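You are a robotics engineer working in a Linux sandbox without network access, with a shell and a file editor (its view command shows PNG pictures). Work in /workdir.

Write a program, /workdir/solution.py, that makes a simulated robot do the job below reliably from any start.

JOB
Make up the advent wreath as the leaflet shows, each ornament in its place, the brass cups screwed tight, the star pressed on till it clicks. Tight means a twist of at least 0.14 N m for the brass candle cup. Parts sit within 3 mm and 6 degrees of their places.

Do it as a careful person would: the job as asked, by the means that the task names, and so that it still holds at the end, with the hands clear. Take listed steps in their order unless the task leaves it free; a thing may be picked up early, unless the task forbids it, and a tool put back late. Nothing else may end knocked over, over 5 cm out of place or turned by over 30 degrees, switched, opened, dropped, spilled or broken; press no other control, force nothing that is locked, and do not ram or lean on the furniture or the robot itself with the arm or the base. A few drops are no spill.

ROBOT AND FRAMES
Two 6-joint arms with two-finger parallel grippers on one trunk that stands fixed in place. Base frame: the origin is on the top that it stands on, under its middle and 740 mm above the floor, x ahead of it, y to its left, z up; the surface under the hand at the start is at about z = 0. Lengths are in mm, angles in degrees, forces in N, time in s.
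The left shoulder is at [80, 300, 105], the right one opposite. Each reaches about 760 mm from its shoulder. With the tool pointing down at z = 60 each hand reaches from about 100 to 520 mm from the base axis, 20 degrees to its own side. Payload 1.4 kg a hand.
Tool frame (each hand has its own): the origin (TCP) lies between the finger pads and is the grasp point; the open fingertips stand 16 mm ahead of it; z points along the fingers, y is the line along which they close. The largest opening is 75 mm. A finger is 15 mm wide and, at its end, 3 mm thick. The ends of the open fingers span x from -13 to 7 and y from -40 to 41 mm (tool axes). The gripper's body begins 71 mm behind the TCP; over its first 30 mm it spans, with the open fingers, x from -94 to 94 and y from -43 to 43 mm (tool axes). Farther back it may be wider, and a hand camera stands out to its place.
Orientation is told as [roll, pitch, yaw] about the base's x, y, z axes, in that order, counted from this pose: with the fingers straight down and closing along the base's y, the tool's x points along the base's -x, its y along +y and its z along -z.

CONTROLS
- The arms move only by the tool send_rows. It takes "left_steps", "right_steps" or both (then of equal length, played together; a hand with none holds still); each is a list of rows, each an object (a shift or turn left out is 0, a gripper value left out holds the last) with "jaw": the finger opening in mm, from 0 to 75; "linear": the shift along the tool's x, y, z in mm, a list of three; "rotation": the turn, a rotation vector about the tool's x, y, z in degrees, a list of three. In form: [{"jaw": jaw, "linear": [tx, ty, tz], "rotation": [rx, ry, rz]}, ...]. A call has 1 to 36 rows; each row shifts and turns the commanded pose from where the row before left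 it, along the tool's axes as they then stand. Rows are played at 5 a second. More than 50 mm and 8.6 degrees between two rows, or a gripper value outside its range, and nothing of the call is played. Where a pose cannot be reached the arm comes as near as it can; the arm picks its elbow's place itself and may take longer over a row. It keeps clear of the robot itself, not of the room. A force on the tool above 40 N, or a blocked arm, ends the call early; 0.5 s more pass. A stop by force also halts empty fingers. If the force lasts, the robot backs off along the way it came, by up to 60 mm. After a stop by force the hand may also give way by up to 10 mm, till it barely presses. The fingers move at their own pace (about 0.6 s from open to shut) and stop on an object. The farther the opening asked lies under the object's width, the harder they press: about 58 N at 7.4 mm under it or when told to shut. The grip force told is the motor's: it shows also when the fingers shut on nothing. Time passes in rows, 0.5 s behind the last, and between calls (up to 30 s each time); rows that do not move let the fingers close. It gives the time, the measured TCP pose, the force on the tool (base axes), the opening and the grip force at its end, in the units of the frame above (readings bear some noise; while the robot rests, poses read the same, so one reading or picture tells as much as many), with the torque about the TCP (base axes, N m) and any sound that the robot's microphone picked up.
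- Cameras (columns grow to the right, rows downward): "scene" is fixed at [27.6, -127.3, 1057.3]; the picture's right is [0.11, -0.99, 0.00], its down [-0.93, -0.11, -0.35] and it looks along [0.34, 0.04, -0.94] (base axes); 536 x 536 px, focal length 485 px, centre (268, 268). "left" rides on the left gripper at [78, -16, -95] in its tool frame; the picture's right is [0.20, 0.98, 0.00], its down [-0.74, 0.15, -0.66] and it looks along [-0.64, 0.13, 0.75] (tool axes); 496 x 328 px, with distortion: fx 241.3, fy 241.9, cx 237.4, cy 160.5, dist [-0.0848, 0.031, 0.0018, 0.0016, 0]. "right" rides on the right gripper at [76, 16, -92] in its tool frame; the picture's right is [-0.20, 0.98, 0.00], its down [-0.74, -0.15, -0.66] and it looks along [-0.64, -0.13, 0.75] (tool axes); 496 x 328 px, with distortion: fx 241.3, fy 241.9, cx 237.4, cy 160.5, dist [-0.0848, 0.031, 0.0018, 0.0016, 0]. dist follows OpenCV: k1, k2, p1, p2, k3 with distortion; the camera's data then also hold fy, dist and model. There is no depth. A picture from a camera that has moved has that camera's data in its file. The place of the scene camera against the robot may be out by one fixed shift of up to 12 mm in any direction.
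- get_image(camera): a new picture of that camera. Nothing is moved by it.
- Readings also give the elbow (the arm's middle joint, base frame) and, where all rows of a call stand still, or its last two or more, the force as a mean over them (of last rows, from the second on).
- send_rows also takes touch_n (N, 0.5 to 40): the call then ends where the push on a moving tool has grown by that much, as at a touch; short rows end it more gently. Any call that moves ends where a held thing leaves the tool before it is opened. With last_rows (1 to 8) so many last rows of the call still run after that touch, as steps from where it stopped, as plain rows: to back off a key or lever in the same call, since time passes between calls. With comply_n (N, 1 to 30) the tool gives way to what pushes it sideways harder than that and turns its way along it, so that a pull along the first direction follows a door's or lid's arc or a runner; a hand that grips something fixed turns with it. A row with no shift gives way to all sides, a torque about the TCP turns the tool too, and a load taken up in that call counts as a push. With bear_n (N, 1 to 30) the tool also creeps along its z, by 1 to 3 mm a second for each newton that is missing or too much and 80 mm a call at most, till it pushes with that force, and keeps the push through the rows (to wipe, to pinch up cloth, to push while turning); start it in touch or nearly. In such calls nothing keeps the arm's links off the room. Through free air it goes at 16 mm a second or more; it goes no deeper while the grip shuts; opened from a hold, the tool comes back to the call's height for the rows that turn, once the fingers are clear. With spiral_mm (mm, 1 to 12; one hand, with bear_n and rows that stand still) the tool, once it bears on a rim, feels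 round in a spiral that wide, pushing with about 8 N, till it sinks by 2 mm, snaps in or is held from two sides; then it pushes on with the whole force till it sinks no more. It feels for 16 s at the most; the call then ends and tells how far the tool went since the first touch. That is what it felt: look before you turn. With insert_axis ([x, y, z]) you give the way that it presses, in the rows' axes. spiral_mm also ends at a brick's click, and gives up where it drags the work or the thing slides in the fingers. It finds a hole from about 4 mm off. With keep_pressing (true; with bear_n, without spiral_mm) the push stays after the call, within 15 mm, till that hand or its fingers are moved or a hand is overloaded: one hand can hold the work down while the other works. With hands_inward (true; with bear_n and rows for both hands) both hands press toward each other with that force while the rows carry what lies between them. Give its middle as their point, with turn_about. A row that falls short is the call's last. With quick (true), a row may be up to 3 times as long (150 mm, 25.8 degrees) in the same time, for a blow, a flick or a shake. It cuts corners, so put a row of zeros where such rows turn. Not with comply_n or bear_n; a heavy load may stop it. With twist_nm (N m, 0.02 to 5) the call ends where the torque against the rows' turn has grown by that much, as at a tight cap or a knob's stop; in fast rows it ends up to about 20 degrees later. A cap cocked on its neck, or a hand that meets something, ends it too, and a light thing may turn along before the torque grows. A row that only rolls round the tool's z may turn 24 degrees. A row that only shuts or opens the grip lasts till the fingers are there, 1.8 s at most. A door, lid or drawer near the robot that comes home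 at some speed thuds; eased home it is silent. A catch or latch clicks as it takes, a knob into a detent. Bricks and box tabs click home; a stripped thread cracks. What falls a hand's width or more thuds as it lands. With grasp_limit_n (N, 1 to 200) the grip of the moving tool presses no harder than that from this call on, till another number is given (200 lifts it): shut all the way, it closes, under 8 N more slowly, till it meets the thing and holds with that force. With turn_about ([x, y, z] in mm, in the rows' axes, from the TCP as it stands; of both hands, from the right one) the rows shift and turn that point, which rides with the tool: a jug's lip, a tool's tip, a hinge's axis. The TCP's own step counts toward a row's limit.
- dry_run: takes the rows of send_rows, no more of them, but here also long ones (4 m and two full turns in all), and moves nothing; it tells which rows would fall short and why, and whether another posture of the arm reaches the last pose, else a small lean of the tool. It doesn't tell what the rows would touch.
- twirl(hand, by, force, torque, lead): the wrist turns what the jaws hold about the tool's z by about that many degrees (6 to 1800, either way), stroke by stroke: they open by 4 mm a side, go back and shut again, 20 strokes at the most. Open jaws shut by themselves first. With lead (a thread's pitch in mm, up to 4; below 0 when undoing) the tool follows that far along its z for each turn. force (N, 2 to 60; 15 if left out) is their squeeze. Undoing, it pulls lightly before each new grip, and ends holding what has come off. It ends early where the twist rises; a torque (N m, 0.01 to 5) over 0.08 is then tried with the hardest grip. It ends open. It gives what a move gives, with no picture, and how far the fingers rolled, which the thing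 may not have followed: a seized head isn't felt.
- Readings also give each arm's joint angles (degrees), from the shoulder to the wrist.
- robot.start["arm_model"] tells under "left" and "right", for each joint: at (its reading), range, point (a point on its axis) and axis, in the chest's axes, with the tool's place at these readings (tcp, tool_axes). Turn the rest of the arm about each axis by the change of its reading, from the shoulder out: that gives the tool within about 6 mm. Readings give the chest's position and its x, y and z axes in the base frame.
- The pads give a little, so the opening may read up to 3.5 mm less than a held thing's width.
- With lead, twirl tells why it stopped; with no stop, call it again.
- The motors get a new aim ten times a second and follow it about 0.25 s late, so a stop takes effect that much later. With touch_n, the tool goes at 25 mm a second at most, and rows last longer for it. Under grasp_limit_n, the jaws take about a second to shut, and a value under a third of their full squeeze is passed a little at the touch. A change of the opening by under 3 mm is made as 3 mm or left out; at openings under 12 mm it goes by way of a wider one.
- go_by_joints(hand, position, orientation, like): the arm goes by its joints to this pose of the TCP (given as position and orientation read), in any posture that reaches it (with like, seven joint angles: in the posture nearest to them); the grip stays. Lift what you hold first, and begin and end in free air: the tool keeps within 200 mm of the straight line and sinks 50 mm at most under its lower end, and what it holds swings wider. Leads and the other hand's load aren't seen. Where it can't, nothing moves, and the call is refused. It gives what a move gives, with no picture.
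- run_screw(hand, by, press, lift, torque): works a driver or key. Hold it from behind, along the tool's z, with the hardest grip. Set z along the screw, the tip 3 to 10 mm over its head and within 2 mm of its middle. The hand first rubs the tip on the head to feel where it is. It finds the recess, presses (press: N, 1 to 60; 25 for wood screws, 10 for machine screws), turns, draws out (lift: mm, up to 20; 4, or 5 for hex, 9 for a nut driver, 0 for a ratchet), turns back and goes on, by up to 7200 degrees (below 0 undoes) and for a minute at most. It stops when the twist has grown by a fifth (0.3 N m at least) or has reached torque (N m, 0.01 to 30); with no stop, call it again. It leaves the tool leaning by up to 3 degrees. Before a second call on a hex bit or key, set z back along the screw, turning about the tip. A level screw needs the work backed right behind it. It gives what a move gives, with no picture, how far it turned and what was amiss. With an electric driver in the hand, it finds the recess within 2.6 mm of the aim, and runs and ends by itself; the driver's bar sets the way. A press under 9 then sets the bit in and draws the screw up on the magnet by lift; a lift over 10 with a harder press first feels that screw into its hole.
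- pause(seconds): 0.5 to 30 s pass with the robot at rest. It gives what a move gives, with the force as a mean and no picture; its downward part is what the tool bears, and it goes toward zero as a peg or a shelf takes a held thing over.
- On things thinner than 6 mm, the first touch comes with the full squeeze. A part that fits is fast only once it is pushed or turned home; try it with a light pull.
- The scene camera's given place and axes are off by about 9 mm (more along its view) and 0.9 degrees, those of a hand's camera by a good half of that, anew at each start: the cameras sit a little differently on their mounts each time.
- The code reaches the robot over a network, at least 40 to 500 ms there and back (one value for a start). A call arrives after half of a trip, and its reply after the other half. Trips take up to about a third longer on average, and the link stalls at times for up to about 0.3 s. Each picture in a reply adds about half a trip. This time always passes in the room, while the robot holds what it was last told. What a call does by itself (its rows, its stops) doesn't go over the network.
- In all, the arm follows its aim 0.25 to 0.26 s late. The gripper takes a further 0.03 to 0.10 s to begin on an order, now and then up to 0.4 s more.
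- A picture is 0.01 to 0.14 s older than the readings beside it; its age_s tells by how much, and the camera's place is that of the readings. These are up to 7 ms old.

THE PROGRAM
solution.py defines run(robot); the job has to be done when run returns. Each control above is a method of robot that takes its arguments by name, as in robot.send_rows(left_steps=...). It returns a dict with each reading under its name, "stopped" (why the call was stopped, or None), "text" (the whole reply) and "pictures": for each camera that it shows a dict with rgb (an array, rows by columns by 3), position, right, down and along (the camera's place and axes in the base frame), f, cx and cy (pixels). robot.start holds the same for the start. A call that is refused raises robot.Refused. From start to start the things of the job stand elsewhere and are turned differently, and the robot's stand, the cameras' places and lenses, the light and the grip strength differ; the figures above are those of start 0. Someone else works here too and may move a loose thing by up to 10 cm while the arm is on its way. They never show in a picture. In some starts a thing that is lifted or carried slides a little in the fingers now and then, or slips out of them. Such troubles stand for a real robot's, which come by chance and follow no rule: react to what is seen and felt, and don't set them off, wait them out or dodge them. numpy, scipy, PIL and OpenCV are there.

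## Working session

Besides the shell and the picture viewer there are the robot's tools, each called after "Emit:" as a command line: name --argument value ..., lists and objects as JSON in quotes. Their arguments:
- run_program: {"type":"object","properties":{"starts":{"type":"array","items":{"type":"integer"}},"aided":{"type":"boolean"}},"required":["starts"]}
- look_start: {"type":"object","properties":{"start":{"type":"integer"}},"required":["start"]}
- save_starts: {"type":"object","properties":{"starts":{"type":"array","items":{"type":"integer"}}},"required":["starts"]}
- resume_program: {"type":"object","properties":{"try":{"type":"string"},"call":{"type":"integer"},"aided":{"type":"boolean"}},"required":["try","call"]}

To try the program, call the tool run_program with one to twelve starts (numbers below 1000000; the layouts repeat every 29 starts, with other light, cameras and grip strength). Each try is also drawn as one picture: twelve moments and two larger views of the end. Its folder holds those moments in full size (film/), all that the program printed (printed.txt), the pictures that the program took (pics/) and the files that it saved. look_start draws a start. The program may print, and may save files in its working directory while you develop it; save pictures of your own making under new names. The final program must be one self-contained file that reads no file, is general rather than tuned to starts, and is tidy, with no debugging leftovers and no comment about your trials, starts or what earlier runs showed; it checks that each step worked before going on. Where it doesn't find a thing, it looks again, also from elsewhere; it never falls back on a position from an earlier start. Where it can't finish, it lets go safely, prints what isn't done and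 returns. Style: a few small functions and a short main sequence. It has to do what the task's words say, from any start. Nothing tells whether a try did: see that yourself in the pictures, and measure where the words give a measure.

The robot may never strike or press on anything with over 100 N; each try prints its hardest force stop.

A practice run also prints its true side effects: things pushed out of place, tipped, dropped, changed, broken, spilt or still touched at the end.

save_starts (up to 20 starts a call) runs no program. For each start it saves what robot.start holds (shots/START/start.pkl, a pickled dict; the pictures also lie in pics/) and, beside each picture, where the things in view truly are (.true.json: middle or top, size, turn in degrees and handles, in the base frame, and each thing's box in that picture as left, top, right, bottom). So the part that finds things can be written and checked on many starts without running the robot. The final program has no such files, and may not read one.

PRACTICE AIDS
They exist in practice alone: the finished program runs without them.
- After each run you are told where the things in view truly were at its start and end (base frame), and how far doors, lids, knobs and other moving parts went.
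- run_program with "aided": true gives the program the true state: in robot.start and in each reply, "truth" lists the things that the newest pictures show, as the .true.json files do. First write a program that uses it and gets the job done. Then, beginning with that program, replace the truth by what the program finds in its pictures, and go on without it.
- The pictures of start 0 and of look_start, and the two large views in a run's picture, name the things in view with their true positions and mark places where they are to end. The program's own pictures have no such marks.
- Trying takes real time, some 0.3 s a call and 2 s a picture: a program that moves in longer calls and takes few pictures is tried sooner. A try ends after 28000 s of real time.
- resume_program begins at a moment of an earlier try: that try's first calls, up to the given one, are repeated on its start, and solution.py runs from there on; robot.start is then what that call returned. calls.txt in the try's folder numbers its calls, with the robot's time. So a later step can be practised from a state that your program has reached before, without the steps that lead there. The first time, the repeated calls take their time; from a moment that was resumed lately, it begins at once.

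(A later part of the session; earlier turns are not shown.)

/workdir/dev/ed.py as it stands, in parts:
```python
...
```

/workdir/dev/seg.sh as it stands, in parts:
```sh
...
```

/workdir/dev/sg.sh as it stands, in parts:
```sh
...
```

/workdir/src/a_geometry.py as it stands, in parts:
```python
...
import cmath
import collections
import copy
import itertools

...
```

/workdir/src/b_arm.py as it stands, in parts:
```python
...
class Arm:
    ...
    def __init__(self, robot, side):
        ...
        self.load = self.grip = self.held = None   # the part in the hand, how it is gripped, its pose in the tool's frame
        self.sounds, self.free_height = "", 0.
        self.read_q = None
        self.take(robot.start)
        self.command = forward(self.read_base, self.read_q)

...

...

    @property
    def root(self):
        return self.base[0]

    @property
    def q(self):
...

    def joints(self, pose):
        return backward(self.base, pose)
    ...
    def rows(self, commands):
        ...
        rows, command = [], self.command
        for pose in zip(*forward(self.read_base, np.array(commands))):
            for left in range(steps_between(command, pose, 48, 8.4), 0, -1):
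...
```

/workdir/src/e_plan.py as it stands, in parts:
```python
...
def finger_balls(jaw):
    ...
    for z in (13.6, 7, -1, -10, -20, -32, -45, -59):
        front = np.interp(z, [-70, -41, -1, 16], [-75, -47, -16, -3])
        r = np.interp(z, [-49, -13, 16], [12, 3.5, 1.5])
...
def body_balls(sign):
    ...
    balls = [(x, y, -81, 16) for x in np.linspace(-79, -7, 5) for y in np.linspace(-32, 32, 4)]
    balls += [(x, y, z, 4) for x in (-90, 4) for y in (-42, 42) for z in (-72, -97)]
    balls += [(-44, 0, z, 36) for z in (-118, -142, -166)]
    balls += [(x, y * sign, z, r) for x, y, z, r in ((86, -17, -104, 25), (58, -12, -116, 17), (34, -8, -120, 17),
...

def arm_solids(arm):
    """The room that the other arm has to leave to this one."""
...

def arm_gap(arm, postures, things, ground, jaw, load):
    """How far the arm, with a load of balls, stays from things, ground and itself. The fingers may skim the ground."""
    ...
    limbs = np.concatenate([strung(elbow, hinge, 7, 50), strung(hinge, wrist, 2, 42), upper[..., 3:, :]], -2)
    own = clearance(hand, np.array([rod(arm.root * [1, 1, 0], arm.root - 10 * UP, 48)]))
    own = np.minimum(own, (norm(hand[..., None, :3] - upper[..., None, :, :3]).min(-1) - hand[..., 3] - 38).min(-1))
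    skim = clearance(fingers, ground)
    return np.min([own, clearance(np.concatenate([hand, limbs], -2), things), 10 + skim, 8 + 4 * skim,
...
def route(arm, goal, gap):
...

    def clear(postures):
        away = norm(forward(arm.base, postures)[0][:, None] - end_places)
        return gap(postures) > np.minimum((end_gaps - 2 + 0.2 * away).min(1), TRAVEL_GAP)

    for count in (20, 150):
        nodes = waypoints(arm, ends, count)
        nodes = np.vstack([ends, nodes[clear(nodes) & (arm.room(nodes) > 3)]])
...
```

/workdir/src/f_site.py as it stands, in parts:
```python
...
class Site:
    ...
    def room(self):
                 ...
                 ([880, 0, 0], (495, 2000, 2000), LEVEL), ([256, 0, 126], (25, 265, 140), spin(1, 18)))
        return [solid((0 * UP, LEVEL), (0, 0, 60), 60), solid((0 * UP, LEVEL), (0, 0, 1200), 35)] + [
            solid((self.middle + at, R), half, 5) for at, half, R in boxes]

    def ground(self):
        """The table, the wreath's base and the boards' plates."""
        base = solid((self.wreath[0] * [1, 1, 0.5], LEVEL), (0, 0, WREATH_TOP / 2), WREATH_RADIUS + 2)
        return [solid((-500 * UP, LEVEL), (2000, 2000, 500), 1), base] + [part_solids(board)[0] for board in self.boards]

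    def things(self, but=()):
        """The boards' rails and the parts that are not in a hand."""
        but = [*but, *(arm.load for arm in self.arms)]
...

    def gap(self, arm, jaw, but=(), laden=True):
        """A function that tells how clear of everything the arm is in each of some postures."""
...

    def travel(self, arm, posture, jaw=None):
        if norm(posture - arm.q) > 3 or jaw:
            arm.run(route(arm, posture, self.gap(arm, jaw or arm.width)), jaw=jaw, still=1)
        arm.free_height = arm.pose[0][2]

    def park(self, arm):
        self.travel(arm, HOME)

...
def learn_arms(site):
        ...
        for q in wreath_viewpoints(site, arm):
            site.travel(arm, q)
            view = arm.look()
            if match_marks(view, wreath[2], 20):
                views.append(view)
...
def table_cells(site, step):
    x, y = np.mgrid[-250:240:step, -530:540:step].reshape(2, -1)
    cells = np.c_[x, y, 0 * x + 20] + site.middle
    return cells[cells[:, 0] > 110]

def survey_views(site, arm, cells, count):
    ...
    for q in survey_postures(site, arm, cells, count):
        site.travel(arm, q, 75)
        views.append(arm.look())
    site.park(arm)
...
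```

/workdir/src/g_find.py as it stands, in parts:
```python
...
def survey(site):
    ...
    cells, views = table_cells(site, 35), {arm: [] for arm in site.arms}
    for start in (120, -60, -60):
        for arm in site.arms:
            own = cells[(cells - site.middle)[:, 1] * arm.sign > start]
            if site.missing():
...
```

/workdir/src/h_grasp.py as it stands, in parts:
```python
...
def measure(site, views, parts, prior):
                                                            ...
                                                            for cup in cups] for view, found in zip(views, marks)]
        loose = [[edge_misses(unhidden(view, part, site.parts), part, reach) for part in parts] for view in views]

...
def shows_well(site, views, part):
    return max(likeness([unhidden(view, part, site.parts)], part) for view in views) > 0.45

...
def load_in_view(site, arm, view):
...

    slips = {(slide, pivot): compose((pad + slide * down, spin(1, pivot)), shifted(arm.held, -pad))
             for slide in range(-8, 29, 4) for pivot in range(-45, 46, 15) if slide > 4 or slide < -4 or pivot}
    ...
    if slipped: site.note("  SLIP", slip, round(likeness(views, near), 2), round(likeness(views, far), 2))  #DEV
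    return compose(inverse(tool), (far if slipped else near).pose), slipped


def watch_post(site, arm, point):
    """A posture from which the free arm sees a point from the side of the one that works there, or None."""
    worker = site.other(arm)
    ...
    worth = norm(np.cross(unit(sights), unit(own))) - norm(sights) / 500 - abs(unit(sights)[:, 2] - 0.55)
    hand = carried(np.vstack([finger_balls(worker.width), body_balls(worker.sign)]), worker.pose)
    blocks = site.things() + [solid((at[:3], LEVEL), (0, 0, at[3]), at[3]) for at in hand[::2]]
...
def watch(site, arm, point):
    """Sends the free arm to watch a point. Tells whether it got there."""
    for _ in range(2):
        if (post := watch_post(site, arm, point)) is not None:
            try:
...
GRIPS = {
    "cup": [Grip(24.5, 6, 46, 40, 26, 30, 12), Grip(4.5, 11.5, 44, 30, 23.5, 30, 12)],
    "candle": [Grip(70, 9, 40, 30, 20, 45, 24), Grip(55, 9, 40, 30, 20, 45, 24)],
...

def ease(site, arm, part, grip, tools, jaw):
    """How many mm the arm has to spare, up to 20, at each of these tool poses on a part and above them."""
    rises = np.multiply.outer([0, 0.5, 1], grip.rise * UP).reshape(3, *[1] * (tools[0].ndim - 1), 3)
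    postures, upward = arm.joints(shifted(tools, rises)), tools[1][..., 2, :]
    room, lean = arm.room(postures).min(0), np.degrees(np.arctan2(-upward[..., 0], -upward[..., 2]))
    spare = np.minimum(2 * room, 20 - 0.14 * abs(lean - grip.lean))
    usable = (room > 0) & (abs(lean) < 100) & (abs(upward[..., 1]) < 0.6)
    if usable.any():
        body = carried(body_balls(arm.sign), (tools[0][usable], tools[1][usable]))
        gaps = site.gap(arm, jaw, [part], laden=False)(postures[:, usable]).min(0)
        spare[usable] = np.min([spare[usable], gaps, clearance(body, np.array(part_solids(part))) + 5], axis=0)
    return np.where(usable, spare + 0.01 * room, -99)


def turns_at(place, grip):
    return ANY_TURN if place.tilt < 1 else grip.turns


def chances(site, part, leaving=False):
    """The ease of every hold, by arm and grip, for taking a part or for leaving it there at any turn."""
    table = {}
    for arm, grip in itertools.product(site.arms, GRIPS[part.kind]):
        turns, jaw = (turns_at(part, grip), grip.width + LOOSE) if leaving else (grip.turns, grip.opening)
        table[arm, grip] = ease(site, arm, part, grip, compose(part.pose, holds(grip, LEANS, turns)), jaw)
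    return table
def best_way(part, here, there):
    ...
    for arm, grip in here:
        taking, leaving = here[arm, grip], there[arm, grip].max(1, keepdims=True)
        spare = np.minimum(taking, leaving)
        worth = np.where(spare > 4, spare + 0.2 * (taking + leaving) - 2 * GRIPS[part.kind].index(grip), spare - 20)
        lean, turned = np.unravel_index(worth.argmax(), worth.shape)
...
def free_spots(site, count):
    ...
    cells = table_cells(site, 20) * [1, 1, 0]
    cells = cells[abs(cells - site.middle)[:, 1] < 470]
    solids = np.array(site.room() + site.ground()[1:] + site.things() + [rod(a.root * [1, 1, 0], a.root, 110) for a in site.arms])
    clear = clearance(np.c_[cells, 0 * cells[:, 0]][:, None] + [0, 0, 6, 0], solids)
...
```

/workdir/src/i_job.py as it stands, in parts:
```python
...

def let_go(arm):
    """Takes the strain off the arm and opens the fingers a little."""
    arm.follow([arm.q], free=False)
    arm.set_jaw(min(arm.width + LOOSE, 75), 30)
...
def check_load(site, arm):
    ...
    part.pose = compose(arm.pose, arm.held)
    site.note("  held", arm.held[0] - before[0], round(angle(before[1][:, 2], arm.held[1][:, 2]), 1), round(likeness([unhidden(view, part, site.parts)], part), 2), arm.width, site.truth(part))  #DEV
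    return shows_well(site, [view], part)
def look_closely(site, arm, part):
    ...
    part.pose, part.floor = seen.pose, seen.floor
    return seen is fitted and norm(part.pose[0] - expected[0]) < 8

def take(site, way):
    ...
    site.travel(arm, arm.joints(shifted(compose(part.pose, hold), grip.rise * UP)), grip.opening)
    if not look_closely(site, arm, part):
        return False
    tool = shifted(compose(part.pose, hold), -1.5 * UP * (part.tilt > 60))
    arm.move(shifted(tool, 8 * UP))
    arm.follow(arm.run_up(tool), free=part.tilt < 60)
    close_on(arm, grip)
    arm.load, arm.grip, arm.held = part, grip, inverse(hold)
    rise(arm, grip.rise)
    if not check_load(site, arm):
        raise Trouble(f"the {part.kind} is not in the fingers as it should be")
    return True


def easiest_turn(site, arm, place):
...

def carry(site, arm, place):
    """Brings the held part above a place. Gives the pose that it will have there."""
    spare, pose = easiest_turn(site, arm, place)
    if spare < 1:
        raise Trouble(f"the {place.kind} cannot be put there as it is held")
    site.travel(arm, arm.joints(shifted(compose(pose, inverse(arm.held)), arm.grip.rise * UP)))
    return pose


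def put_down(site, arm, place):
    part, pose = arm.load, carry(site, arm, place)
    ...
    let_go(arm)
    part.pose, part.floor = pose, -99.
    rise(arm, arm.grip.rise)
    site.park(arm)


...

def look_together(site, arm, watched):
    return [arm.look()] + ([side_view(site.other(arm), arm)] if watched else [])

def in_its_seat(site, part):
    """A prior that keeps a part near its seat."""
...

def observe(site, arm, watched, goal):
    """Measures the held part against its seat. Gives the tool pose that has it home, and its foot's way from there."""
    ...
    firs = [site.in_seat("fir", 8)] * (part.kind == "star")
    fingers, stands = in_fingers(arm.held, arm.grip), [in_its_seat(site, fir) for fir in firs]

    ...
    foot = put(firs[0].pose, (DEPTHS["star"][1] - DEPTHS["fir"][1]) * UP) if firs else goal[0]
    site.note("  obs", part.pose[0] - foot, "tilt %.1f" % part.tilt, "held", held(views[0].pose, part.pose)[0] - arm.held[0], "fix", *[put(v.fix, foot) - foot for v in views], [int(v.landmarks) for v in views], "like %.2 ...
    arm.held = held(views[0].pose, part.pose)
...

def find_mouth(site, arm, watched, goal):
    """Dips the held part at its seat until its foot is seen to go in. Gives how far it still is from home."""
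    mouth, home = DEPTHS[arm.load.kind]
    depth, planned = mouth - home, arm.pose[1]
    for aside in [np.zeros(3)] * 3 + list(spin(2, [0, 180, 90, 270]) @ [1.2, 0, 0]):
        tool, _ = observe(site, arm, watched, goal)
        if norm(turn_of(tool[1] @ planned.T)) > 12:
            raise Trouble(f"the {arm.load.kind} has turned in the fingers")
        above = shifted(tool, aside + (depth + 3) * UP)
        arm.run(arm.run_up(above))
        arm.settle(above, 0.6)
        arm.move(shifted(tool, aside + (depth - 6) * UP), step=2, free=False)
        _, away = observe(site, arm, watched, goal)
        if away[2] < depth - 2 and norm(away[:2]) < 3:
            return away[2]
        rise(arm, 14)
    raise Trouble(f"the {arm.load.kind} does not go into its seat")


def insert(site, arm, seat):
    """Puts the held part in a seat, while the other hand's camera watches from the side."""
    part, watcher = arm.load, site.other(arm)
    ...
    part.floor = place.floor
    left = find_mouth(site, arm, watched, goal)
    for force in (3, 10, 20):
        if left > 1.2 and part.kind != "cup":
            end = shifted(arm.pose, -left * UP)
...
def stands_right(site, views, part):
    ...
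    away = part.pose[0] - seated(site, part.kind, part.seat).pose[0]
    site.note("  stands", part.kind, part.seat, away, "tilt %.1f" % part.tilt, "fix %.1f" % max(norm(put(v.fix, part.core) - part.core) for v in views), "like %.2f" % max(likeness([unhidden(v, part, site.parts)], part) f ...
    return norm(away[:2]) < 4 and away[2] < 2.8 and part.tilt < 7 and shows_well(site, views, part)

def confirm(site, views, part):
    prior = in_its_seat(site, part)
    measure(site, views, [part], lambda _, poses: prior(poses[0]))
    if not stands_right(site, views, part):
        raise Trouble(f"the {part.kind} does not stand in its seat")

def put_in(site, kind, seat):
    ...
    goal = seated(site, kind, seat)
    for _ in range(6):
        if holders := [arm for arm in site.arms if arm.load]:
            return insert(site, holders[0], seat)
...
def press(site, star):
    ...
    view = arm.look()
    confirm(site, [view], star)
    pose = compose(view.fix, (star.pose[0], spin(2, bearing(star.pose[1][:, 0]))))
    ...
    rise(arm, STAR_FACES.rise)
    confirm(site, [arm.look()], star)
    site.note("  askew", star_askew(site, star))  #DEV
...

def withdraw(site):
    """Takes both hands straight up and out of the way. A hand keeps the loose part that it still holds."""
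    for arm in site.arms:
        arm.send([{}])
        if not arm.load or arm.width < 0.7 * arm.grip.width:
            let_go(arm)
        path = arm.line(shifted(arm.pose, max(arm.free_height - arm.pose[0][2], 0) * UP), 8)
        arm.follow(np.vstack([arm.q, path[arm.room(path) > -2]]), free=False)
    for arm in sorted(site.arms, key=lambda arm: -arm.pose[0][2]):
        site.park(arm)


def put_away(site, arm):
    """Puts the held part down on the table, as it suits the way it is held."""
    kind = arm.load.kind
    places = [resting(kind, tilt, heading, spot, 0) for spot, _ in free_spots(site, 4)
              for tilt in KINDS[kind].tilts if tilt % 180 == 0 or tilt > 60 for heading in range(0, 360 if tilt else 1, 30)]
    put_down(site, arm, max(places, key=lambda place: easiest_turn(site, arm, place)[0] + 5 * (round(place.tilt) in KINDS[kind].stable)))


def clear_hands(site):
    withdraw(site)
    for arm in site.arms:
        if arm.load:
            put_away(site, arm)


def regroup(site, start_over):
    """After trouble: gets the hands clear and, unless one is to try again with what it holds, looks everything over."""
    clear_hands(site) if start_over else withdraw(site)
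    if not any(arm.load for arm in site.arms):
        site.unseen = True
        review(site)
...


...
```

```bash
cd /workdir; python - <<'E'
import pickle,glob
s=pickle.load(open(sorted(glob.glob('shots/*/start.pkl'))[0],'rb'))
for j in s['arm_model']['left']['joints'] if 'joints' in s['arm_model']['left'] else s['arm_model']['left']: print(j)
E
dev/sg.sh 030_start24 690 815; dev/sg.sh 030_start17 660 805
```

```text
at
range
point
axis
slides
tcp
tool_axes
[732] take fir left [169.6 17.8 30.9] 104 grip 1 spare 4 lean -60
[734] seen [-1.7 -6.5 -0.5 ] 106 0.8 0.8 | err [-3. -6. -1.] tilt 103 foot -25.0
[739] held [ 4.6 -0.2 2.3] 4.3 0.6 36.2 | err [-2. -3. 1.] tilt 102 foot 20.0
[741] insert fir 8 left [-64. 36. 83. 76. -53. 72.] watched True
[743] obs [ 2.5 -2.7 43.9] tilt 2.6  [1, 2] like 0.8 | err [-1. -1. 1.] tilt 0 foot 60.0
[750] obs [ 1.8 -0.7 18.3] tilt 1.3  [2, 2] like 0.8 | err [-0. -2. 1.] tilt 3 foot 32.0
[753] obs [ 1.4 0.2 26.9] tilt 1.1  [2, 2] like 0.8 | err [-1. -2. 1.] tilt 4 foot 40.0
[760] obs [ 2.1 -0.1 18.2] tilt 0.9  [2, 2] like 0.8 | err [-1. -2. 1.] tilt 3 foot 32.0
[763] obs [ 1.3 1.5 29.8] tilt 0.5  [2, 2] like 0.8 | err [-1. -1. 1.] tilt 4 foot 43.0
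[770] obs [ 2.2 0.5 18.3] tilt 1.1  [2, 2] like 0.8 | err [-1. -3. 1.] tilt 4 foot 32.0
[773] obs [ 1.9 2.1 29.4] tilt 1.9  [2, 2] like 0.8 | err [-0. -1. 1.] tilt 5 foot 43.0
[779] obs [ 2.4 0.5 18.3] tilt 0.5  [2, 2] like 0.8 | err [-1. -2. 1.] tilt 3 foot 32.0
[782] obs [ 2.1 2.2 28.9] tilt 1.2  [2, 2] like 0.8 | err [ 0. -1. 1.] tilt 5 foot 42.0
[786] obs [-1.0 0.2 17.7] tilt 0.3  [2, 2] like 0.8 | err [-0. -1. 0.] tilt 3 foot 32.0
[789] obs [-1.5 1.1 30.4] tilt 0.8  [2, 2] like 0.8 | err [-0. -1. 1.] tilt 4 foot 44.0
[795] obs [ 3.0 3.4 18.3] tilt 1.2  [2, 2] like 0.8 | err [-1. -1. 1.] tilt 3 foot 33.0
[798] obs [ 2.8 4.0 27.9] tilt 1.0  [2, 2] like 0.8 | err [-0. -2. 1.] tilt 4 foot 42.0
[805] obs [ 1.2 -2.0 17.8] tilt 1.0  [2, 2] like 0.8 | err [-1. -2. 0.] tilt 4 foot 32.0
[806] TROUBLE [('fir', 8)] the fir does not go into its seat
[812] TROUBLE [('fir', 8)] no clear way for the left arm
[661] obs [-0.5 -0.7 -0.7] tilt 0.1  [3, 1] like 0.9 | err [-1. -1. -0.] tilt 0 foot 17.0
[668] take star right [ 525.8 -480.5 8.6] 97 grip 3 spare 5 lean -72
[670] seen [-0.6 -0.0 2.0] 97 0.9 1.0 | err [1. 1. 3.] tilt 97 foot -3.0
[673] TROUBLE [('star', 8)] the fingers closed to 14.0 mm instead of 33
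[726] take star right [ 542.1 -469.5 10.1] 100 grip 1 spare 7 lean -72
[728] seen [-1.2 0.3 1.6 ] 97 0.9 1.0 | err [0. 1. 3.] tilt 97 foot -3.0
[733] held [ 0.0 -0.0 0.1] 0.9 0.9 33.1 | err [1. 2. 3.] tilt 97 foot 30.0
[735] insert star 8 right [ 2. 6. 123. 45. -71. 97.] watched True
[737] obs [-4.7 -0.8 25.6] tilt 0.3  [0, 2] like 0.9 | err [-1. 1. 0.] tilt 0 foot 148.0
[744] obs [-5.0 2.6 8.1 ] tilt 0.7  [0, 2] like 0.9 | err [-1. 1. 0.] tilt 2 foot 130.0
[747] obs [-6.7 -0.1 20.3] tilt 1.9  [0, 2] like 0.9 | err [-0. 0. -0.] tilt 2 foot 142.0
[754] obs [-2.3 4.2 8. ] tilt 1.9  [0, 2] like 0.9 | err [-1. 1. 0.] tilt 2 foot 130.0
[757] obs [-2.4 1.7 22.9] tilt 2.4  [0, 2] like 0.9 | err [-1. 0. 1.] tilt 2 foot 145.0
[764] obs [-0.7 3.7 2.0] tilt 0.6  [0, 2] like 0.9 | err [-1. 1. -0.] tilt 1 foot 123.0
[767] obs [ 0.3 1.8 15.0] tilt 1.5  [0, 2] like 0.9 | err [-1. 1. 1.] tilt 1 foot 137.0
[772] obs [0.3 4.0 8.7] tilt 1.9  [0, 2] like 0.9 | err [-1. 0. 0.] tilt 2 foot 129.0
[775] obs [ 1.8 -0.1 23.8] tilt 2.3  [0, 2] like 0.9 | err [-1. 1. 0.] tilt 2 foot 145.0
[782] obs [-0.9 3.9 2.6] tilt 0.1  [0, 2] like 0.9 | err [-1. 0. 0.] tilt 0 foot 124.0
[785] obs [-0.0 2.0 14.7] tilt 0.9  [0, 2] like 0.9 | err [-1. 1. 0.] tilt 0 foot 137.0
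[792] obs [-1.3 3.7 3.2] tilt 0.5  [0, 2] like 0.9 | err [-1. -0. 1.] tilt 1 foot 124.0
[795] obs [ 0.3 0.8 17.6] tilt 0.5  [0, 2] like 0.9 | err [-1. 0. 0.] tilt 1 foot 140.0
[801] obs [-0.3 1.1 7.7] tilt 1.6  [0, 2] like 0.9 | err [-0. 1. 0.] tilt 2 foot 130.0
[802] TROUBLE [('star', 8)] the star does not go into its seat
```

```bash
cd /workdir; cat dev/cr2.py dev/crops.py; grep -E "^\[(743|753|763)\]" runs/030_start24/dev.txt; cd dev; OMP_NUM_THREADS=1 python - <<'E'
from rep import *
run='030_start24';D=[d for d in loadall(f'/workdir/runs/{run}/views.pkl') if 752<=d['n']<=753]
s=load(run,740);ims=[]
for d in D:
    v=view_of(s,d);t=[t for t in d['truth'] if 'fir' in t['name']];print(t)
    P=s.wreath[0]+[0,0,45];im,M=crop(v,P,75,640);ims.append(im)
tile(ims,2,'/workdir/view/a.png',['']*2)
E
```

```text
"""cr2.py RUN word from to [half] : crops of a thing in the views between two calls"""
from rep import *
ims=[];lab=[];half=float(sys.argv[5]) if len(sys.argv)>5 else 70
for d in loadall(f'/workdir/runs/{sys.argv[1]}/views.pkl'):
    if int(sys.argv[3])<=d['n']<=int(sys.argv[4]):
        ts=[t for t in d['truth'] if sys.argv[2] in t['name']]
        if ts:
            t=min(ts,key=lambda t:norm(np.array(t['centre'])[:2]-d['tool'][0][:2]));v=mkview(d)
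            if v.shows(v.project(np.array(t['centre'],float))): ims.append(crop(v,t['centre'],half,260)[0]);lab.append(f"{d['n']} t{t.get('tilt')}");last=t
print(last);tile(ims[:12],6,'/workdir/view/a.png',lab)
import sys;sys.path.insert(0,'/workdir/dev')
from hook import *
from b_arm import *
from tile import tile
def mkview(d):
    v=View(dict(rgb=d['rgb'],f=d['focal'][0],fy=d['focal'][1],cx=d['middle'][0]+.5,cy=d['middle'][1]+.5,dist=d['dist']),d['pose']);v.d=d;v.width=d['width'];v.covered=hand_mask(v,d['mount'],d['width']);return v
def crop(v,P,half,size=360):
    uv=v.project(np.array(P,float));r=half*241/norm(np.array(P)-v.pose[0]);s=size/(2*r)
    M=np.array([[-s,0,size/2+s*uv[0]],[0,-s,size/2+s*uv[1]]])
    return cv2.warpAffine(v.rgb[:,:,::-1],M,(size,size),flags=cv2.INTER_CUBIC),M
if __name__=='__main__':
    ims=[];lab=[]
    for d in loadall(sys.argv[1]):
        ts=[t for t in d['truth'] if d['tag'] in t['name']]
        if not ts: continue
        t=min(ts,key=lambda t:norm(np.array(t['centre'])[:2]-d['tool'][0][:2]))
        if sum(l.startswith(d['tag']) for l in lab)>=3:continue
        ims.append(crop(mkview(d),t['centre'],max(t['size'])*.72,330)[0]);lab.append(d['tag']+str(d['n']))
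    tile(ims,6,'/workdir/view/a.png',lab)
def overlay(v,shape,pose,half,mid,size=330):
    from d_shapes import outline,edge_points
    im,M=crop(v,pose[0]+pose[1][:,2]*mid,half,size);T=lambda p:tuple(np.round((M@[p[0],p[1],1])*16).astype(int))
    for i,P,px,n in outline(v,shape,pose):
        for p in px: cv2.circle(im,T(p),10,(255,255,0),-1,cv2.LINE_AA,4)
    for p in edge_points(v,shape,pose,3)[1]: cv2.circle(im,T(p),10,(255,0,255),-1,cv2.LINE_AA,4)
    return im
[743]   obs [ 2.56 -2.75 43.96] tilt 2.6 held [ 2.14  3.44 -3.53] fix [-1.49  1.46  0.38] [-1.62 -0.69 -0.34] [1, 2] like 0.83 | err [-1. -1.  1.] tilt 0 foot 60.0 yaw -19.0
[753]   obs [ 1.43  0.26 26.92] tilt 1.1 held [ 0.21 -0.13  0.01] fix [-1.6   0.88  1.12] [-1.83 -1.11 -0.49] [2, 2] like 0.84 | err [-1. -2.  1.] tilt 4 foot 40.0 yaw -20.0
[763]   obs [ 1.36  1.54 29.86] tilt 0.5 held [ 0.14 -0.05  0.06] fix [-1.14  1.04  0.97] [-2.02 -1.39 -0.77] [2, 2] like 0.83 | err [-1. -1.  1.] tilt 4 foot 43.0 yaw -20.0
[{'name': 'tall wooden fir', 'centre': [364.0, 40.0, 99.0], 'size': [46.0, 46.0, 114.0], 'yaw': -20.0, 'tilt': 4, 'foot_top_z': [40.0, 157.0]}]
[{'name': 'tall wooden fir', 'centre': [364.0, 40.0, 99.0], 'size': [46.0, 46.0, 114.0], 'yaw': -20.0, 'tilt': 4, 'foot_top_z': [40.0, 157.0]}]
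```

View /workdir/view/a.png

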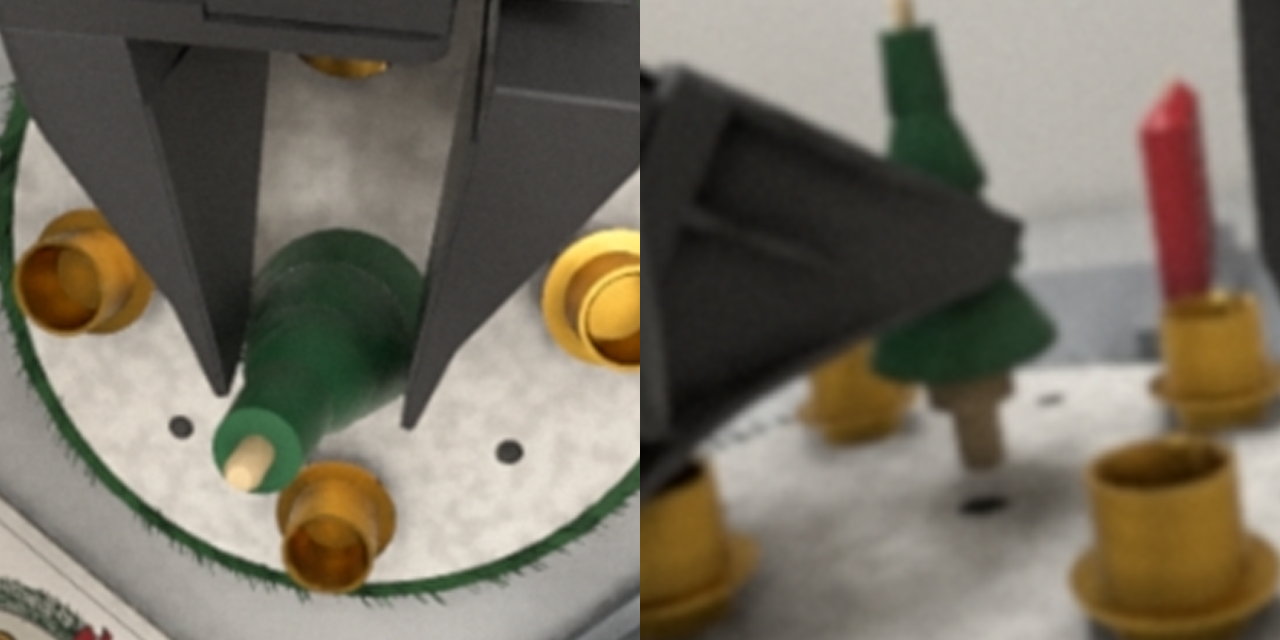

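```bash
cd /workdir; python - <<'E'
import pickle,glob
s=pickle.load(open(sorted(glob.glob('shots/*/start.pkl'))[0],'rb'));print(s['arm_model']['left']['range'])
E
cp -r src /tmp/src_030; python - <<'E'
import sys;sys.path.insert(0,'/workdir/dev')
from ed import *
# hand model
sub('e_plan.py',"""np.interp(z, [-70, -41, -1, 16], [-75, -47, -16, -3])""","""np.interp(z, [-59, -45, -32, -1, 16], [-98, -60, -43, -16, -3])""")
sub('e_plan.py',"""    balls += [(x, y, z, 4) for x in (-90, 4) for y in (-42, 42) for z in (-72, -97)]
""","""    balls += [(x, y, z, 4) for x in (-92, 4) for y in (-42, 0, 42) for z in (-64, -82, -101)]
""")
E
cd dev; OMP_NUM_THREADS=1 python hm1.py
```

```text
[[-148.0, 173.0], [-88.0, 118.0], [0.0, 0.0], [2.0, 175.0], [-88.0, 88.0], [2.0, 178.0], [-118.0, 118.0]]
0.9957812432763069 030_start8 778
0.9864979263777143 030_start8 1010
0.9808700220477236 030_start0 535
```

View /workdir/view/a.png

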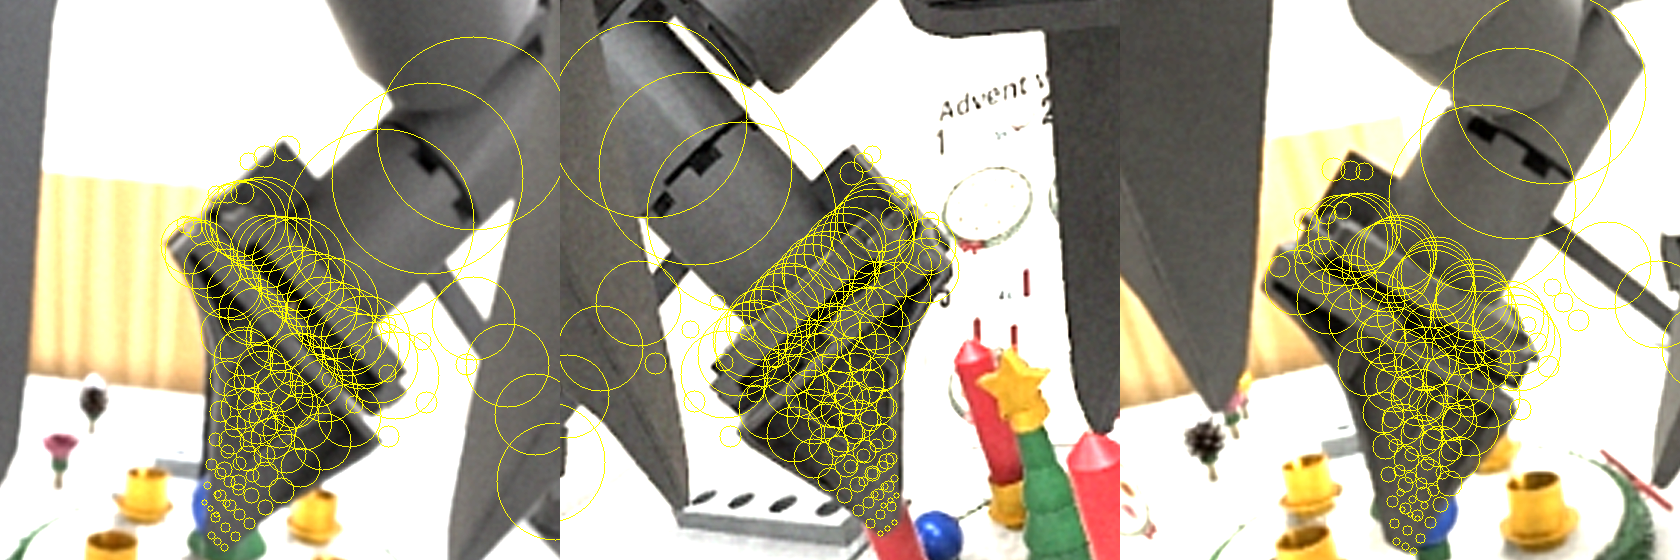

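```bash
cd /workdir; python - <<'E'
import sys;sys.path.insert(0,'/workdir/dev')
from ed import *
sub('a_geometry.py',"import collections\n","import collections\nimport contextlib\n")
# --- arm
sub('b_arm.py',"""        self.sounds, self.free_height = "", 0.
""","""        self.sounds, self.free_height = "", 0.
        self.mishaps = []   # postures in which a step went wrong
""")
sub('b_arm.py',"forward(self.read_base, np.array(commands))","forward(self.read_base, np.clip(commands, JOINT_LOW + 0.3, JOINT_HIGH - 0.3))")
# --- own body
cut('e_plan.py','def arm_solids','def arm_gap','''def arm_solids(arm, posture):
    """The room that the other arm has to leave to this one."""
    elbow, hinge, wrist, tool = links(arm.base, posture)
    hand = [solid(compose(tool, (np.array(at), LEVEL)), half, 35) for at, half in
            (((-43, 0, -45), (45, 45, 85)), ((60, 0, -110), (45, 25, 55)))]
    return hand + arm_base(arm) + [rod(arm.root, elbow, 65), rod(elbow, hinge, 75), rod(hinge, wrist, 75),
                                   rod(wrist, tool[0] - 100 * tool[1][:, 2], 75)]


def arm_base(arm):
    foot = arm.read_base[0] * [1, 1, 0], LEVEL
    return [solid(foot, (2, 67, 70), 48), solid(foot, (0, 0, 119), 68)]


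''')
sub('e_plan.py',"""    own = clearance(hand, np.array([rod(arm.root * [1, 1, 0], arm.root - 10 * UP, 48)]))
    own = np.minimum(own, (norm(hand[..., None, :3] - upper[..., None, :, :3]).min(-1) - hand[..., 3] - 38).min(-1))
""","""    own = (norm(hand[..., None, :3] - upper[..., None, :, :3]).min(-1) - hand[..., 3] - 43).min(-1)
    own = np.minimum(own, clearance(hand, np.array(arm_base(arm))))
""")
cut('e_plan.py','    def clear(postures):','        nodes = waypoints','''    def clear(postures):
        away = norm(forward(arm.base, postures)[0][:, None] - end_places)
        return gap(postures) > np.minimum((end_gaps - 2 + wanted * away / 125).min(1), wanted)

    for count, wanted in ((20, TRAVEL_GAP), (150, TRAVEL_GAP), (150, 0.55 * TRAVEL_GAP)):
''')
# --- site
sub('f_site.py',"solid((0 * UP, LEVEL), (0, 0, 1200), 35)]","solid((0 * UP, LEVEL), (0, 0, 1200), 42)]")
cut('f_site.py','    def gap(','    def travel','''    def gap(self, arm, jaw, part=None):
        """A function that tells how clear of everything the arm is in each of some postures.

        For a hold on a part, that part does not count and the other arm is taken to be parked.
        """
        other = self.other(arm)
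        things = self.room() + self.things([part]) + arm_solids(other, HOME if part else other.q)
        things += [solid((np.array([600., 0, 0]), LEVEL), (480, 900, 122), 5)] * self.unseen
        load = carried(part_balls(arm.load), arm.held) if arm.load and not part else np.zeros((0, 4))
        things, ground = np.array(things), np.array(self.ground())
        return lambda postures: arm_gap(arm, postures, things, ground, jaw, load)

''')
cut('f_site.py','    def travel','    def park','''    def travel(self, arm, posture, jaw=None):
        if norm(posture - arm.q) > 3 or jaw:
            arm.run(route(arm, posture, self.gap(arm, jaw or arm.width)), jaw=jaw, still=1)
        arm.free_height = arm.pose[0][2]

''')
# --- grasp
sub('h_grasp.py',"return max(likeness([unhidden(view, part, site.parts)], part) for view in views) > 0.45",
    "return max(likeness([unhidden(view, part, site.parts)], part, 0.22) for view in views) > 0.5")
cut('h_grasp.py','    slips = {','    return compose(inverse(tool), (far','''    def purity(pose):
        return likeness(views, part.at(pose), 0.12)

    slips = {(slide, pivot): compose((pad + slide * down, spin(1, pivot)), shifted(arm.held, -pad))
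             for slide in range(-8, 29, 4) for pivot in range(-45, 46, 15) if slide > 4 or slide < -4 or pivot}
    slip = max(slips, key=lambda slip: purity(compose(tool, slips[slip])) - abs(slip[1]) / 200)
    near, far = fitted(arm.held), fitted(slips[slip])
    slipped = purity(far.pose) > max(purity(near.pose) + 0.06 + abs(slip[1]) / 300, 0.5)
    if slipped: site.note("  SLIP", slip, round(purity(near.pose), 2), round(purity(far.pose), 2))  #DEV
''')
sub('h_grasp.py',"Grip(24.5, 6, 46, 40, 26, 30, 12)","Grip(26.5, 6, 46, 40, 26, 30, 12)")
cut('h_grasp.py','def ease(','def turns_at','''def ease(site, arm, part, grip, tools, jaw):
    """How many mm the arm has to spare, up to 20, at each of these tool poses on a part and above them.

    It is less where the hand's camera cannot see the part's lower end, and where something went wrong before.
    """
    rises = np.multiply.outer([0, 0.5, 1], grip.rise * UP).reshape(3, *[1] * (tools[0].ndim - 1), 3)
    postures, upward = arm.joints(shifted(tools, rises)), tools[1][..., 2, :]
    room, lean = arm.room(postures).min(0), np.degrees(np.arctan2(-upward[..., 0], -upward[..., 2]))
    spare = np.minimum(2 * room, 20 - 0.14 * abs(lean - grip.lean))
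    usable = (room > 0) & (abs(lean) < 100) & (abs(upward[..., 1]) < 0.6)
    if usable.any():
        tools = tools[0][usable], tools[1][usable]
        gaps = site.gap(arm, jaw, part)(postures[:, usable]).min(0)
        own = clearance(carried(body_balls(arm.sign), tools), np.array(part_solids(part))) + 5
        lower_end = put(part.pose, (max(part.floor - part.pose[0][2], 0) + 10) * UP)
        sights = strung(lower_end + 0 * tools[0], compose(tools, arm.mount)[0], 16, 0)[:, 3:]
        in_view = 9 + 1.5 * np.clip(clearance(sights, np.array(site.things([part]))), 0, 8)
        spare[usable] = np.min([spare[usable], gaps, own, in_view], axis=0)
    for posture in arm.mishaps:
        spare -= np.maximum(spare - 2, 0) * 0.5 * np.exp(-(norm(postures[0] - posture) / 35) ** 2)
    return np.where(usable, spare + 0.01 * room, -99)


''')
sub('h_grasp.py',"""        taking, leaving = here[arm, grip], there[arm, grip].max(1, keepdims=True)
""","""        taking, leaving = here[arm, grip], there[arm, grip].max(1, keepdims=True)
        leaving = np.minimum(leaving, np.maximum(ndimage.minimum_filter1d(leaving, 3, axis=0) + 2, 2))
""")
sub('h_grasp.py',"""rod(a.root * [1, 1, 0], a.root, 110) for a in site.arms""","""rod(a.root * [1, 1, 0], a.root, 130) for a in site.arms""")
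E
grep -n "laden\|site.gap(\|self.gap(" src/*.py
```

```text
src/f_site.py:69:            arm.run(route(arm, posture, self.gap(arm, jaw or arm.width)), jaw=jaw, still=1)
src/f_site.py:84:    postures = postures[site.gap(arm, 75)(postures) > TRAVEL_GAP]
src/f_site.py:138:    clear = site.gap(arm, 75)(postures) > TRAVEL_GAP
src/h_grasp.py:98:    gaps = site.gap(arm, 75)(postures) if clear.any() else np.zeros(1)
src/h_grasp.py:163:        gaps = site.gap(arm, jaw, part)(postures[:, usable]).min(0)
```

```bash
cd /workdir; python - <<'E'
import sys;sys.path.insert(0,'/workdir/dev')
from ed import *
sub('h_grasp.py',"return max(likeness([unhidden(view, part, site.parts)], part, 0.22) for view in views) > 0.5",
    "shows_well.last = likeness([unhidden(view, part, site.parts) for view in views], part, 0.2)  #DEV\n    return likeness([unhidden(view, part, site.parts) for view in views], part, 0.2) > 0.5")
sub('h_grasp.py','''def watch_post(site, arm, point):
    """A posture from which the free arm sees a point from the side of the one that works there, or None."""''','''def watch_post(site, arm, point, homely):
    """A posture from which the free arm sees a point from the side of the one that works there, or None."""''')
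sub('h_grasp.py',"""    hand = carried(np.vstack([finger_balls(worker.width)""","""    worth -= homely * norm(postures - HOME) / 150
    hand = carried(np.vstack([finger_balls(worker.width)""")
sub('h_grasp.py',"""    for _ in range(2):
        if (post := watch_post(site, arm, point)) is not None:""","""    for homely in (0, 0.5, 1, 2):
        if (post := watch_post(site, arm, point, homely)) is not None:""")
sub('h_grasp.py',"cells = cells[abs(cells - site.middle)[:, 1] < 470]","cells = cells[(abs(cells - site.middle)[:, 1] < 470) & (cells[:, 0] > 110)]")
sub('f_site.py',"return cells[cells[:, 0] > 110]","return cells[cells[:, 0] > 40]")
sub('f_site.py',"np.mgrid[-250:240:step, -530:540:step]","np.mgrid[-320:240:step, -530:540:step]")
sub('g_find.py',"""    for start in (120, -60, -60):""","""    for inner, nearest in ((120, 110), (-60, 0), (-60, 0)):""")
sub('g_find.py',"own = cells[(cells - site.middle)[:, 1] * arm.sign > start]","own = cells[((cells - site.middle)[:, 1] * arm.sign > inner) & (cells[:, 0] > nearest)]")
cut('f_site.py','    def ground(','    def things','''    def ground(self):
        """The table, the wreath's base with its bow, and the boards' plates."""
        base = [solid(compose(self.wreath, ((x, 0, -WREATH_TOP / 2), LEVEL)), (0, y, WREATH_TOP / 2), radius)
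                for x, y, radius in ((0, 0, WREATH_RADIUS + 2), (BOW[0], 14, 16))]
        return [solid((-500 * UP, LEVEL), (2000, 2000, 500), 1)] + base + [part_solids(board)[0] for board in self.boards]

''')
sub('f_site.py',"""            site.travel(arm, q)
            view = arm.look()
            if match_marks""","""            with contextlib.suppress(Trouble):
                site.travel(arm, q)
            view = arm.look()
            if match_marks""")
sub('f_site.py',"""        site.travel(arm, q, 75)
        views.append(arm.look())""","""        with contextlib.suppress(Trouble):
            site.travel(arm, q, 75)
            views.append(arm.look())""")

# ---- job
f='i_job.py'
sub(f,"round(likeness([unhidden(view, part, site.parts)], part), 2), arm.width","shows_well(site, [view], part), round(shows_well.last, 2), arm.width")
sub(f,"return seen is fitted and norm(part.pose[0] - expected[0]) < 8","return seen is fitted and steps_between(expected, part.pose, 8, 12) == 1")
sub(f,"""    if not look_closely(site, arm, part):
        return False
    tool = shifted(compose(part.pose, hold), -1.5 * UP * (part.tilt > 60))
    arm.move(shifted(tool, 8 * UP))
    arm.follow(arm.run_up(tool), free=part.tilt < 60)
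""","""    if not look_closely(site, arm, part):
        return False
    if ease(site, arm, part, grip, compose(part.pose, (hold[0][None], hold[1][None])), grip.opening) < min(way.spare, 6) - 3:
        site.note("  tight now")  #DEV
        return False
    lies = part.tilt > 60
    tool = shifted(compose(part.pose, hold), -2.5 * UP * lies)
    arm.move(shifted(tool, 8 * UP))
    arm.run(arm.run_up(tool), free=not lies)
    if not lies:
        arm.settle(tool, 1., 2)
    site.note("  at", arm.pose[0] - tool[0], arm.reply[arm.side + "_ft_force"])  #DEV
""")
cut(f,'def carry(','def put_down','''def carry(site, arm, place):
    """Brings the held part above a place. Gives the pose that it will have there."""
    _, pose = easiest_turn(site, arm, place)
    site.travel(arm, arm.joints(shifted(compose(pose, inverse(arm.held)), arm.grip.rise * UP)))
    return pose


''')
sub(f,"part.pose, part.floor = pose, -99.\n    rise(arm, arm.grip.rise)\n    site.park(arm)\n",'''part.pose = shifted(pose, -lowest(place) * UP)
    rise(arm, arm.grip.rise)
    site.park(arm)


def put_away(site, arm):
    """Puts the held part down on the table as it suits the way it is held; if need be, from a little above."""
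    name, kind = arm.load.kind, KINDS[arm.load.kind]
    for level in (0, 6, 14):
        places = [resting(name, tilt, heading, spot, level) for spot, _ in free_spots(site, 4) for tilt in kind.tilts
                  if tilt == 0 or tilt > 60 for heading in range(0, 360 if tilt else 1, 30)]
        spare = np.array([easiest_turn(site, arm, place)[0] for place in places])
        if spare.max() > 2:
            stable = np.array([round(place.tilt) in kind.stable for place in places])
            return put_down(site, arm, places[np.argmax(spare + 10 * stable * (spare > 4))])
    raise Trouble(f"the {name} cannot be put down")
''')
cut(f,'def in_its_seat','def observe','''def in_its_seat(site, part, shift=(2, 2, 4), tilt=3):
    """A prior that keeps a part near its seat."""
    mouth, home = DEPTHS[part.kind]
    upright = swing(part.pose[1][:, 2], UP) @ part.pose[1]
    return near_pose((seated(site, part.kind, part.seat).pose[0], upright), shift, tilt, about=mouth - home)


''')
sub(f,"[in_its_seat(site, fir) for fir in firs]","[in_its_seat(site, fir, (0.4, 0.4, 1), 0.4) for fir in firs]")
sub(f,'''"like %.2f" % likeness([unhidden(v, part, site.parts) for v in views], part), site.truth(part, foot))''','''"like %.2f" % (shows_well(site, views, part), shows_well.last)[1], site.truth(part, foot))''')
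sub(f,'''"like %.2f" % max(likeness([unhidden(v, part, site.parts)], part) for v in views), site.truth(part))''','''"like %.2f" % (shows_well(site, views, part), shows_well.last)[1], site.truth(part))''')
cut(f,'def find_mouth','def insert','''def find_mouth(site, arm, watched, goal):
    """Dips the held part at and around its seat until its foot is seen to go in. Gives how far it still is from home."""
    mouth, home = DEPTHS[arm.load.kind]
    depth, planned, drift = mouth - home, arm.pose[1], np.zeros(3)
    for aside in PROBES:
        tool, _ = observe(site, arm, watched, goal)
        if norm(turn_of(tool[1] @ planned.T)) > 12 or arm.room(arm.joints(tool)) < 0:
            raise Trouble(f"the {arm.load.kind} has turned in the fingers")
        above = shifted(tool, aside - drift + (depth + 3) * UP)
        arm.run(arm.run_up(above))
        arm.settle(above, 0.6)
        arm.move(shifted(above, -9 * UP), step=2, free=False)
        _, away = observe(site, arm, watched, goal)
        if away[2] < depth - 2 and norm(away[:2]) < 7:
            return away[2]
        drift[:2] = np.clip(drift + 0.4 * (away - aside), -1.5, 1.5)[:2]
        rise(arm, 14)
    raise Trouble(f"the {arm.load.kind} does not go into its seat")


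''')
sub(f,"def look_together","""PROBES = np.vstack([np.zeros((3, 3)), spin(2, [0, 180, 90, 270]) @ [1.3, 0, 0], spin(2, [45, 225, 135, 315]) @ [2.5, 0, 0]])


def look_together""")
sub(f,"""    left = find_mouth(site, arm, watched, goal)
""","""    left = find_mouth(site, arm, watched, goal)
    part.seat = seat
""")
sub(f,"""    let_go(arm)
    part.seat = seat
""","""    let_go(arm)
""")
sub(f,"""def confirm(site, views, part):
    prior = in_its_seat(site, part)""","""def confirm(site, views, part, shift=(2, 2, 4)):
    prior = in_its_seat(site, part, shift)""")
sub(f,"confirm(site, [view], star)","confirm(site, [view], star, (1.2, 1.2, 0.7))")
sub(f,"confirm(site, [arm.look()], star)","confirm(site, [arm.look()], star, (1.2, 1.2, 0.7))")
cut(f,'    for _ in range(6):\n        if holders','        loose = [','''    for _ in range(8):
        for arm in [arm for arm in site.arms if arm.load]:
            if easiest_turn(site, arm, goal)[0] > 1:
                return insert(site, arm, seat)
            put_away(site, arm)
''')
sub(f,"""        if not stands_right(site, views, part):
            site.parts.remove(part)""","""        if not (stands_right(site, views, part) or part.fast):
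            site.parts.remove(part)""")
cut(f,'def withdraw',None,'''def withdraw(site):
    """Takes both hands straight up and out of the way. A hand keeps the loose part that it still holds."""
    for arm in site.arms:
        arm.send([{}])
        if not arm.load or arm.load.seat is not None or arm.width < 0.7 * arm.grip.width:
            let_go(arm)
    for higher in (0, 40, 80):
        for arm in sorted((arm for arm in site.arms if not arm.parked), key=lambda arm: -arm.pose[0][2]):
            path = arm.line(shifted(arm.pose, max(arm.free_height + higher - arm.pose[0][2], 0) * UP), 8)
            arm.follow(np.vstack([arm.q, path[arm.room(path) > -6]]), free=False)
            with contextlib.suppress(Trouble):
                site.park(arm)


def clear_hands(site):
    withdraw(site)
    for arm in site.arms:
        if arm.load:
            put_away(site, arm)


def regroup(site, start_over):
    """After trouble: gets the hands clear and, unless one is to try again with what it holds, looks everything over."""
    for arm in site.arms:
        arm.mishaps += [] if arm.parked else [arm.q]
    clear_hands(site) if start_over else withdraw(site)
    if not any(arm.load for arm in site.arms):
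        site.unseen = True
        review(site)
        survey(site)


def work(site):
    """Does the steps in their order, each with several tries, until a review finds nothing left to do."""
    troubles, count = collections.Counter(), 0
    while True:
        try:
            if count:
                regroup(site, start_over=count % 2 == 0)
            elif site.missing():
                survey(site)
                site.checkpoint()  #DEV
            while undone(site):
                do_step(site, *undone(site)[0])
                site.checkpoint()  #DEV
            review(site)
            if not undone(site):
                return
            raise Trouble("the wreath is not as it should be")
        except Trouble as trouble:  #DEV
            site.note("TROUBLE", undone(site)[:1], trouble)  #DEV
        #FINAL except Trouble:
            troubles[len(undone(site))] += 1
            if (count := troubles[len(undone(site))]) > 6:
                raise


def run(robot):
    site = Site(robot)
    try:
        learn_arms(site)
        work(site)
        print("The wreath is made up.")
    except Trouble as trouble:
        print(f"Stopped: {trouble}. Not done:", ", ".join(f"{kind} in seat {seat}" for kind, seat in undone(site)))
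        with contextlib.suppress(Trouble):
            if site.wreath is not None:
                clear_hands(site)
''')
sub('b_arm.py',"""    def joints(self, pose):""","""    @property
    def parked(self):
        return norm(self.q - HOME) < 5

    def joints(self, pose):""")
sub('f_site.py',"""        self.travel(arm, HOME)""","""        if not arm.parked:
            self.travel(arm, HOME)""")
sub('f_site.py',"""        if norm(posture - arm.q) > 3 or jaw:
            arm.run(route(arm, posture, self.gap(arm, jaw or arm.width)), jaw=jaw, still=1)
        arm.free_height = arm.pose[0][2]
""","""        path = route(arm, posture, self.gap(arm, jaw or arm.width))
        arm.free_height = forward(arm.base, posture)[0][2]
        arm.run(path, jaw=jaw, still=1)
""")
E
python - <<'E'
import sys;sys.path.insert(0,'/workdir/dev')
from hook import *
import i_job
E
sed -n '/def put_down/,/^# ---/p' src/i_job.py
```

```text
def put_down(site, arm, place):
    part, pose = arm.load, carry(site, arm, place)
    site.note("put down", part.kind, pose[0], round(place.tilt))  #DEV
    check_load(site, arm)
    arm.move(shifted(compose(pose, inverse(arm.held)), -2 * UP), step=3, free=False)
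    let_go(arm)
    part.pose = shifted(pose, -lowest(place) * UP)
    rise(arm, arm.grip.rise)
    site.park(arm)


def put_away(site, arm):
    """Puts the held part down on the table as it suits the way it is held; if need be, from a little above."""
    name, kind = arm.load.kind, KINDS[arm.load.kind]
    for level in (0, 6, 14):
        places = [resting(name, tilt, heading, spot, level) for spot, _ in free_spots(site, 4) for tilt in kind.tilts
                  if tilt == 0 or tilt > 60 for heading in range(0, 360 if tilt else 1, 30)]
        spare = np.array([easiest_turn(site, arm, place)[0] for place in places])
        if spare.max() > 2:
            stable = np.array([round(place.tilt) in kind.stable for place in places])
            return put_down(site, arm, places[np.argmax(spare + 10 * stable * (spare > 4))])
    raise Trouble(f"the {name} cannot be put down")


# ---------------------------------------------------------------- putting in
```

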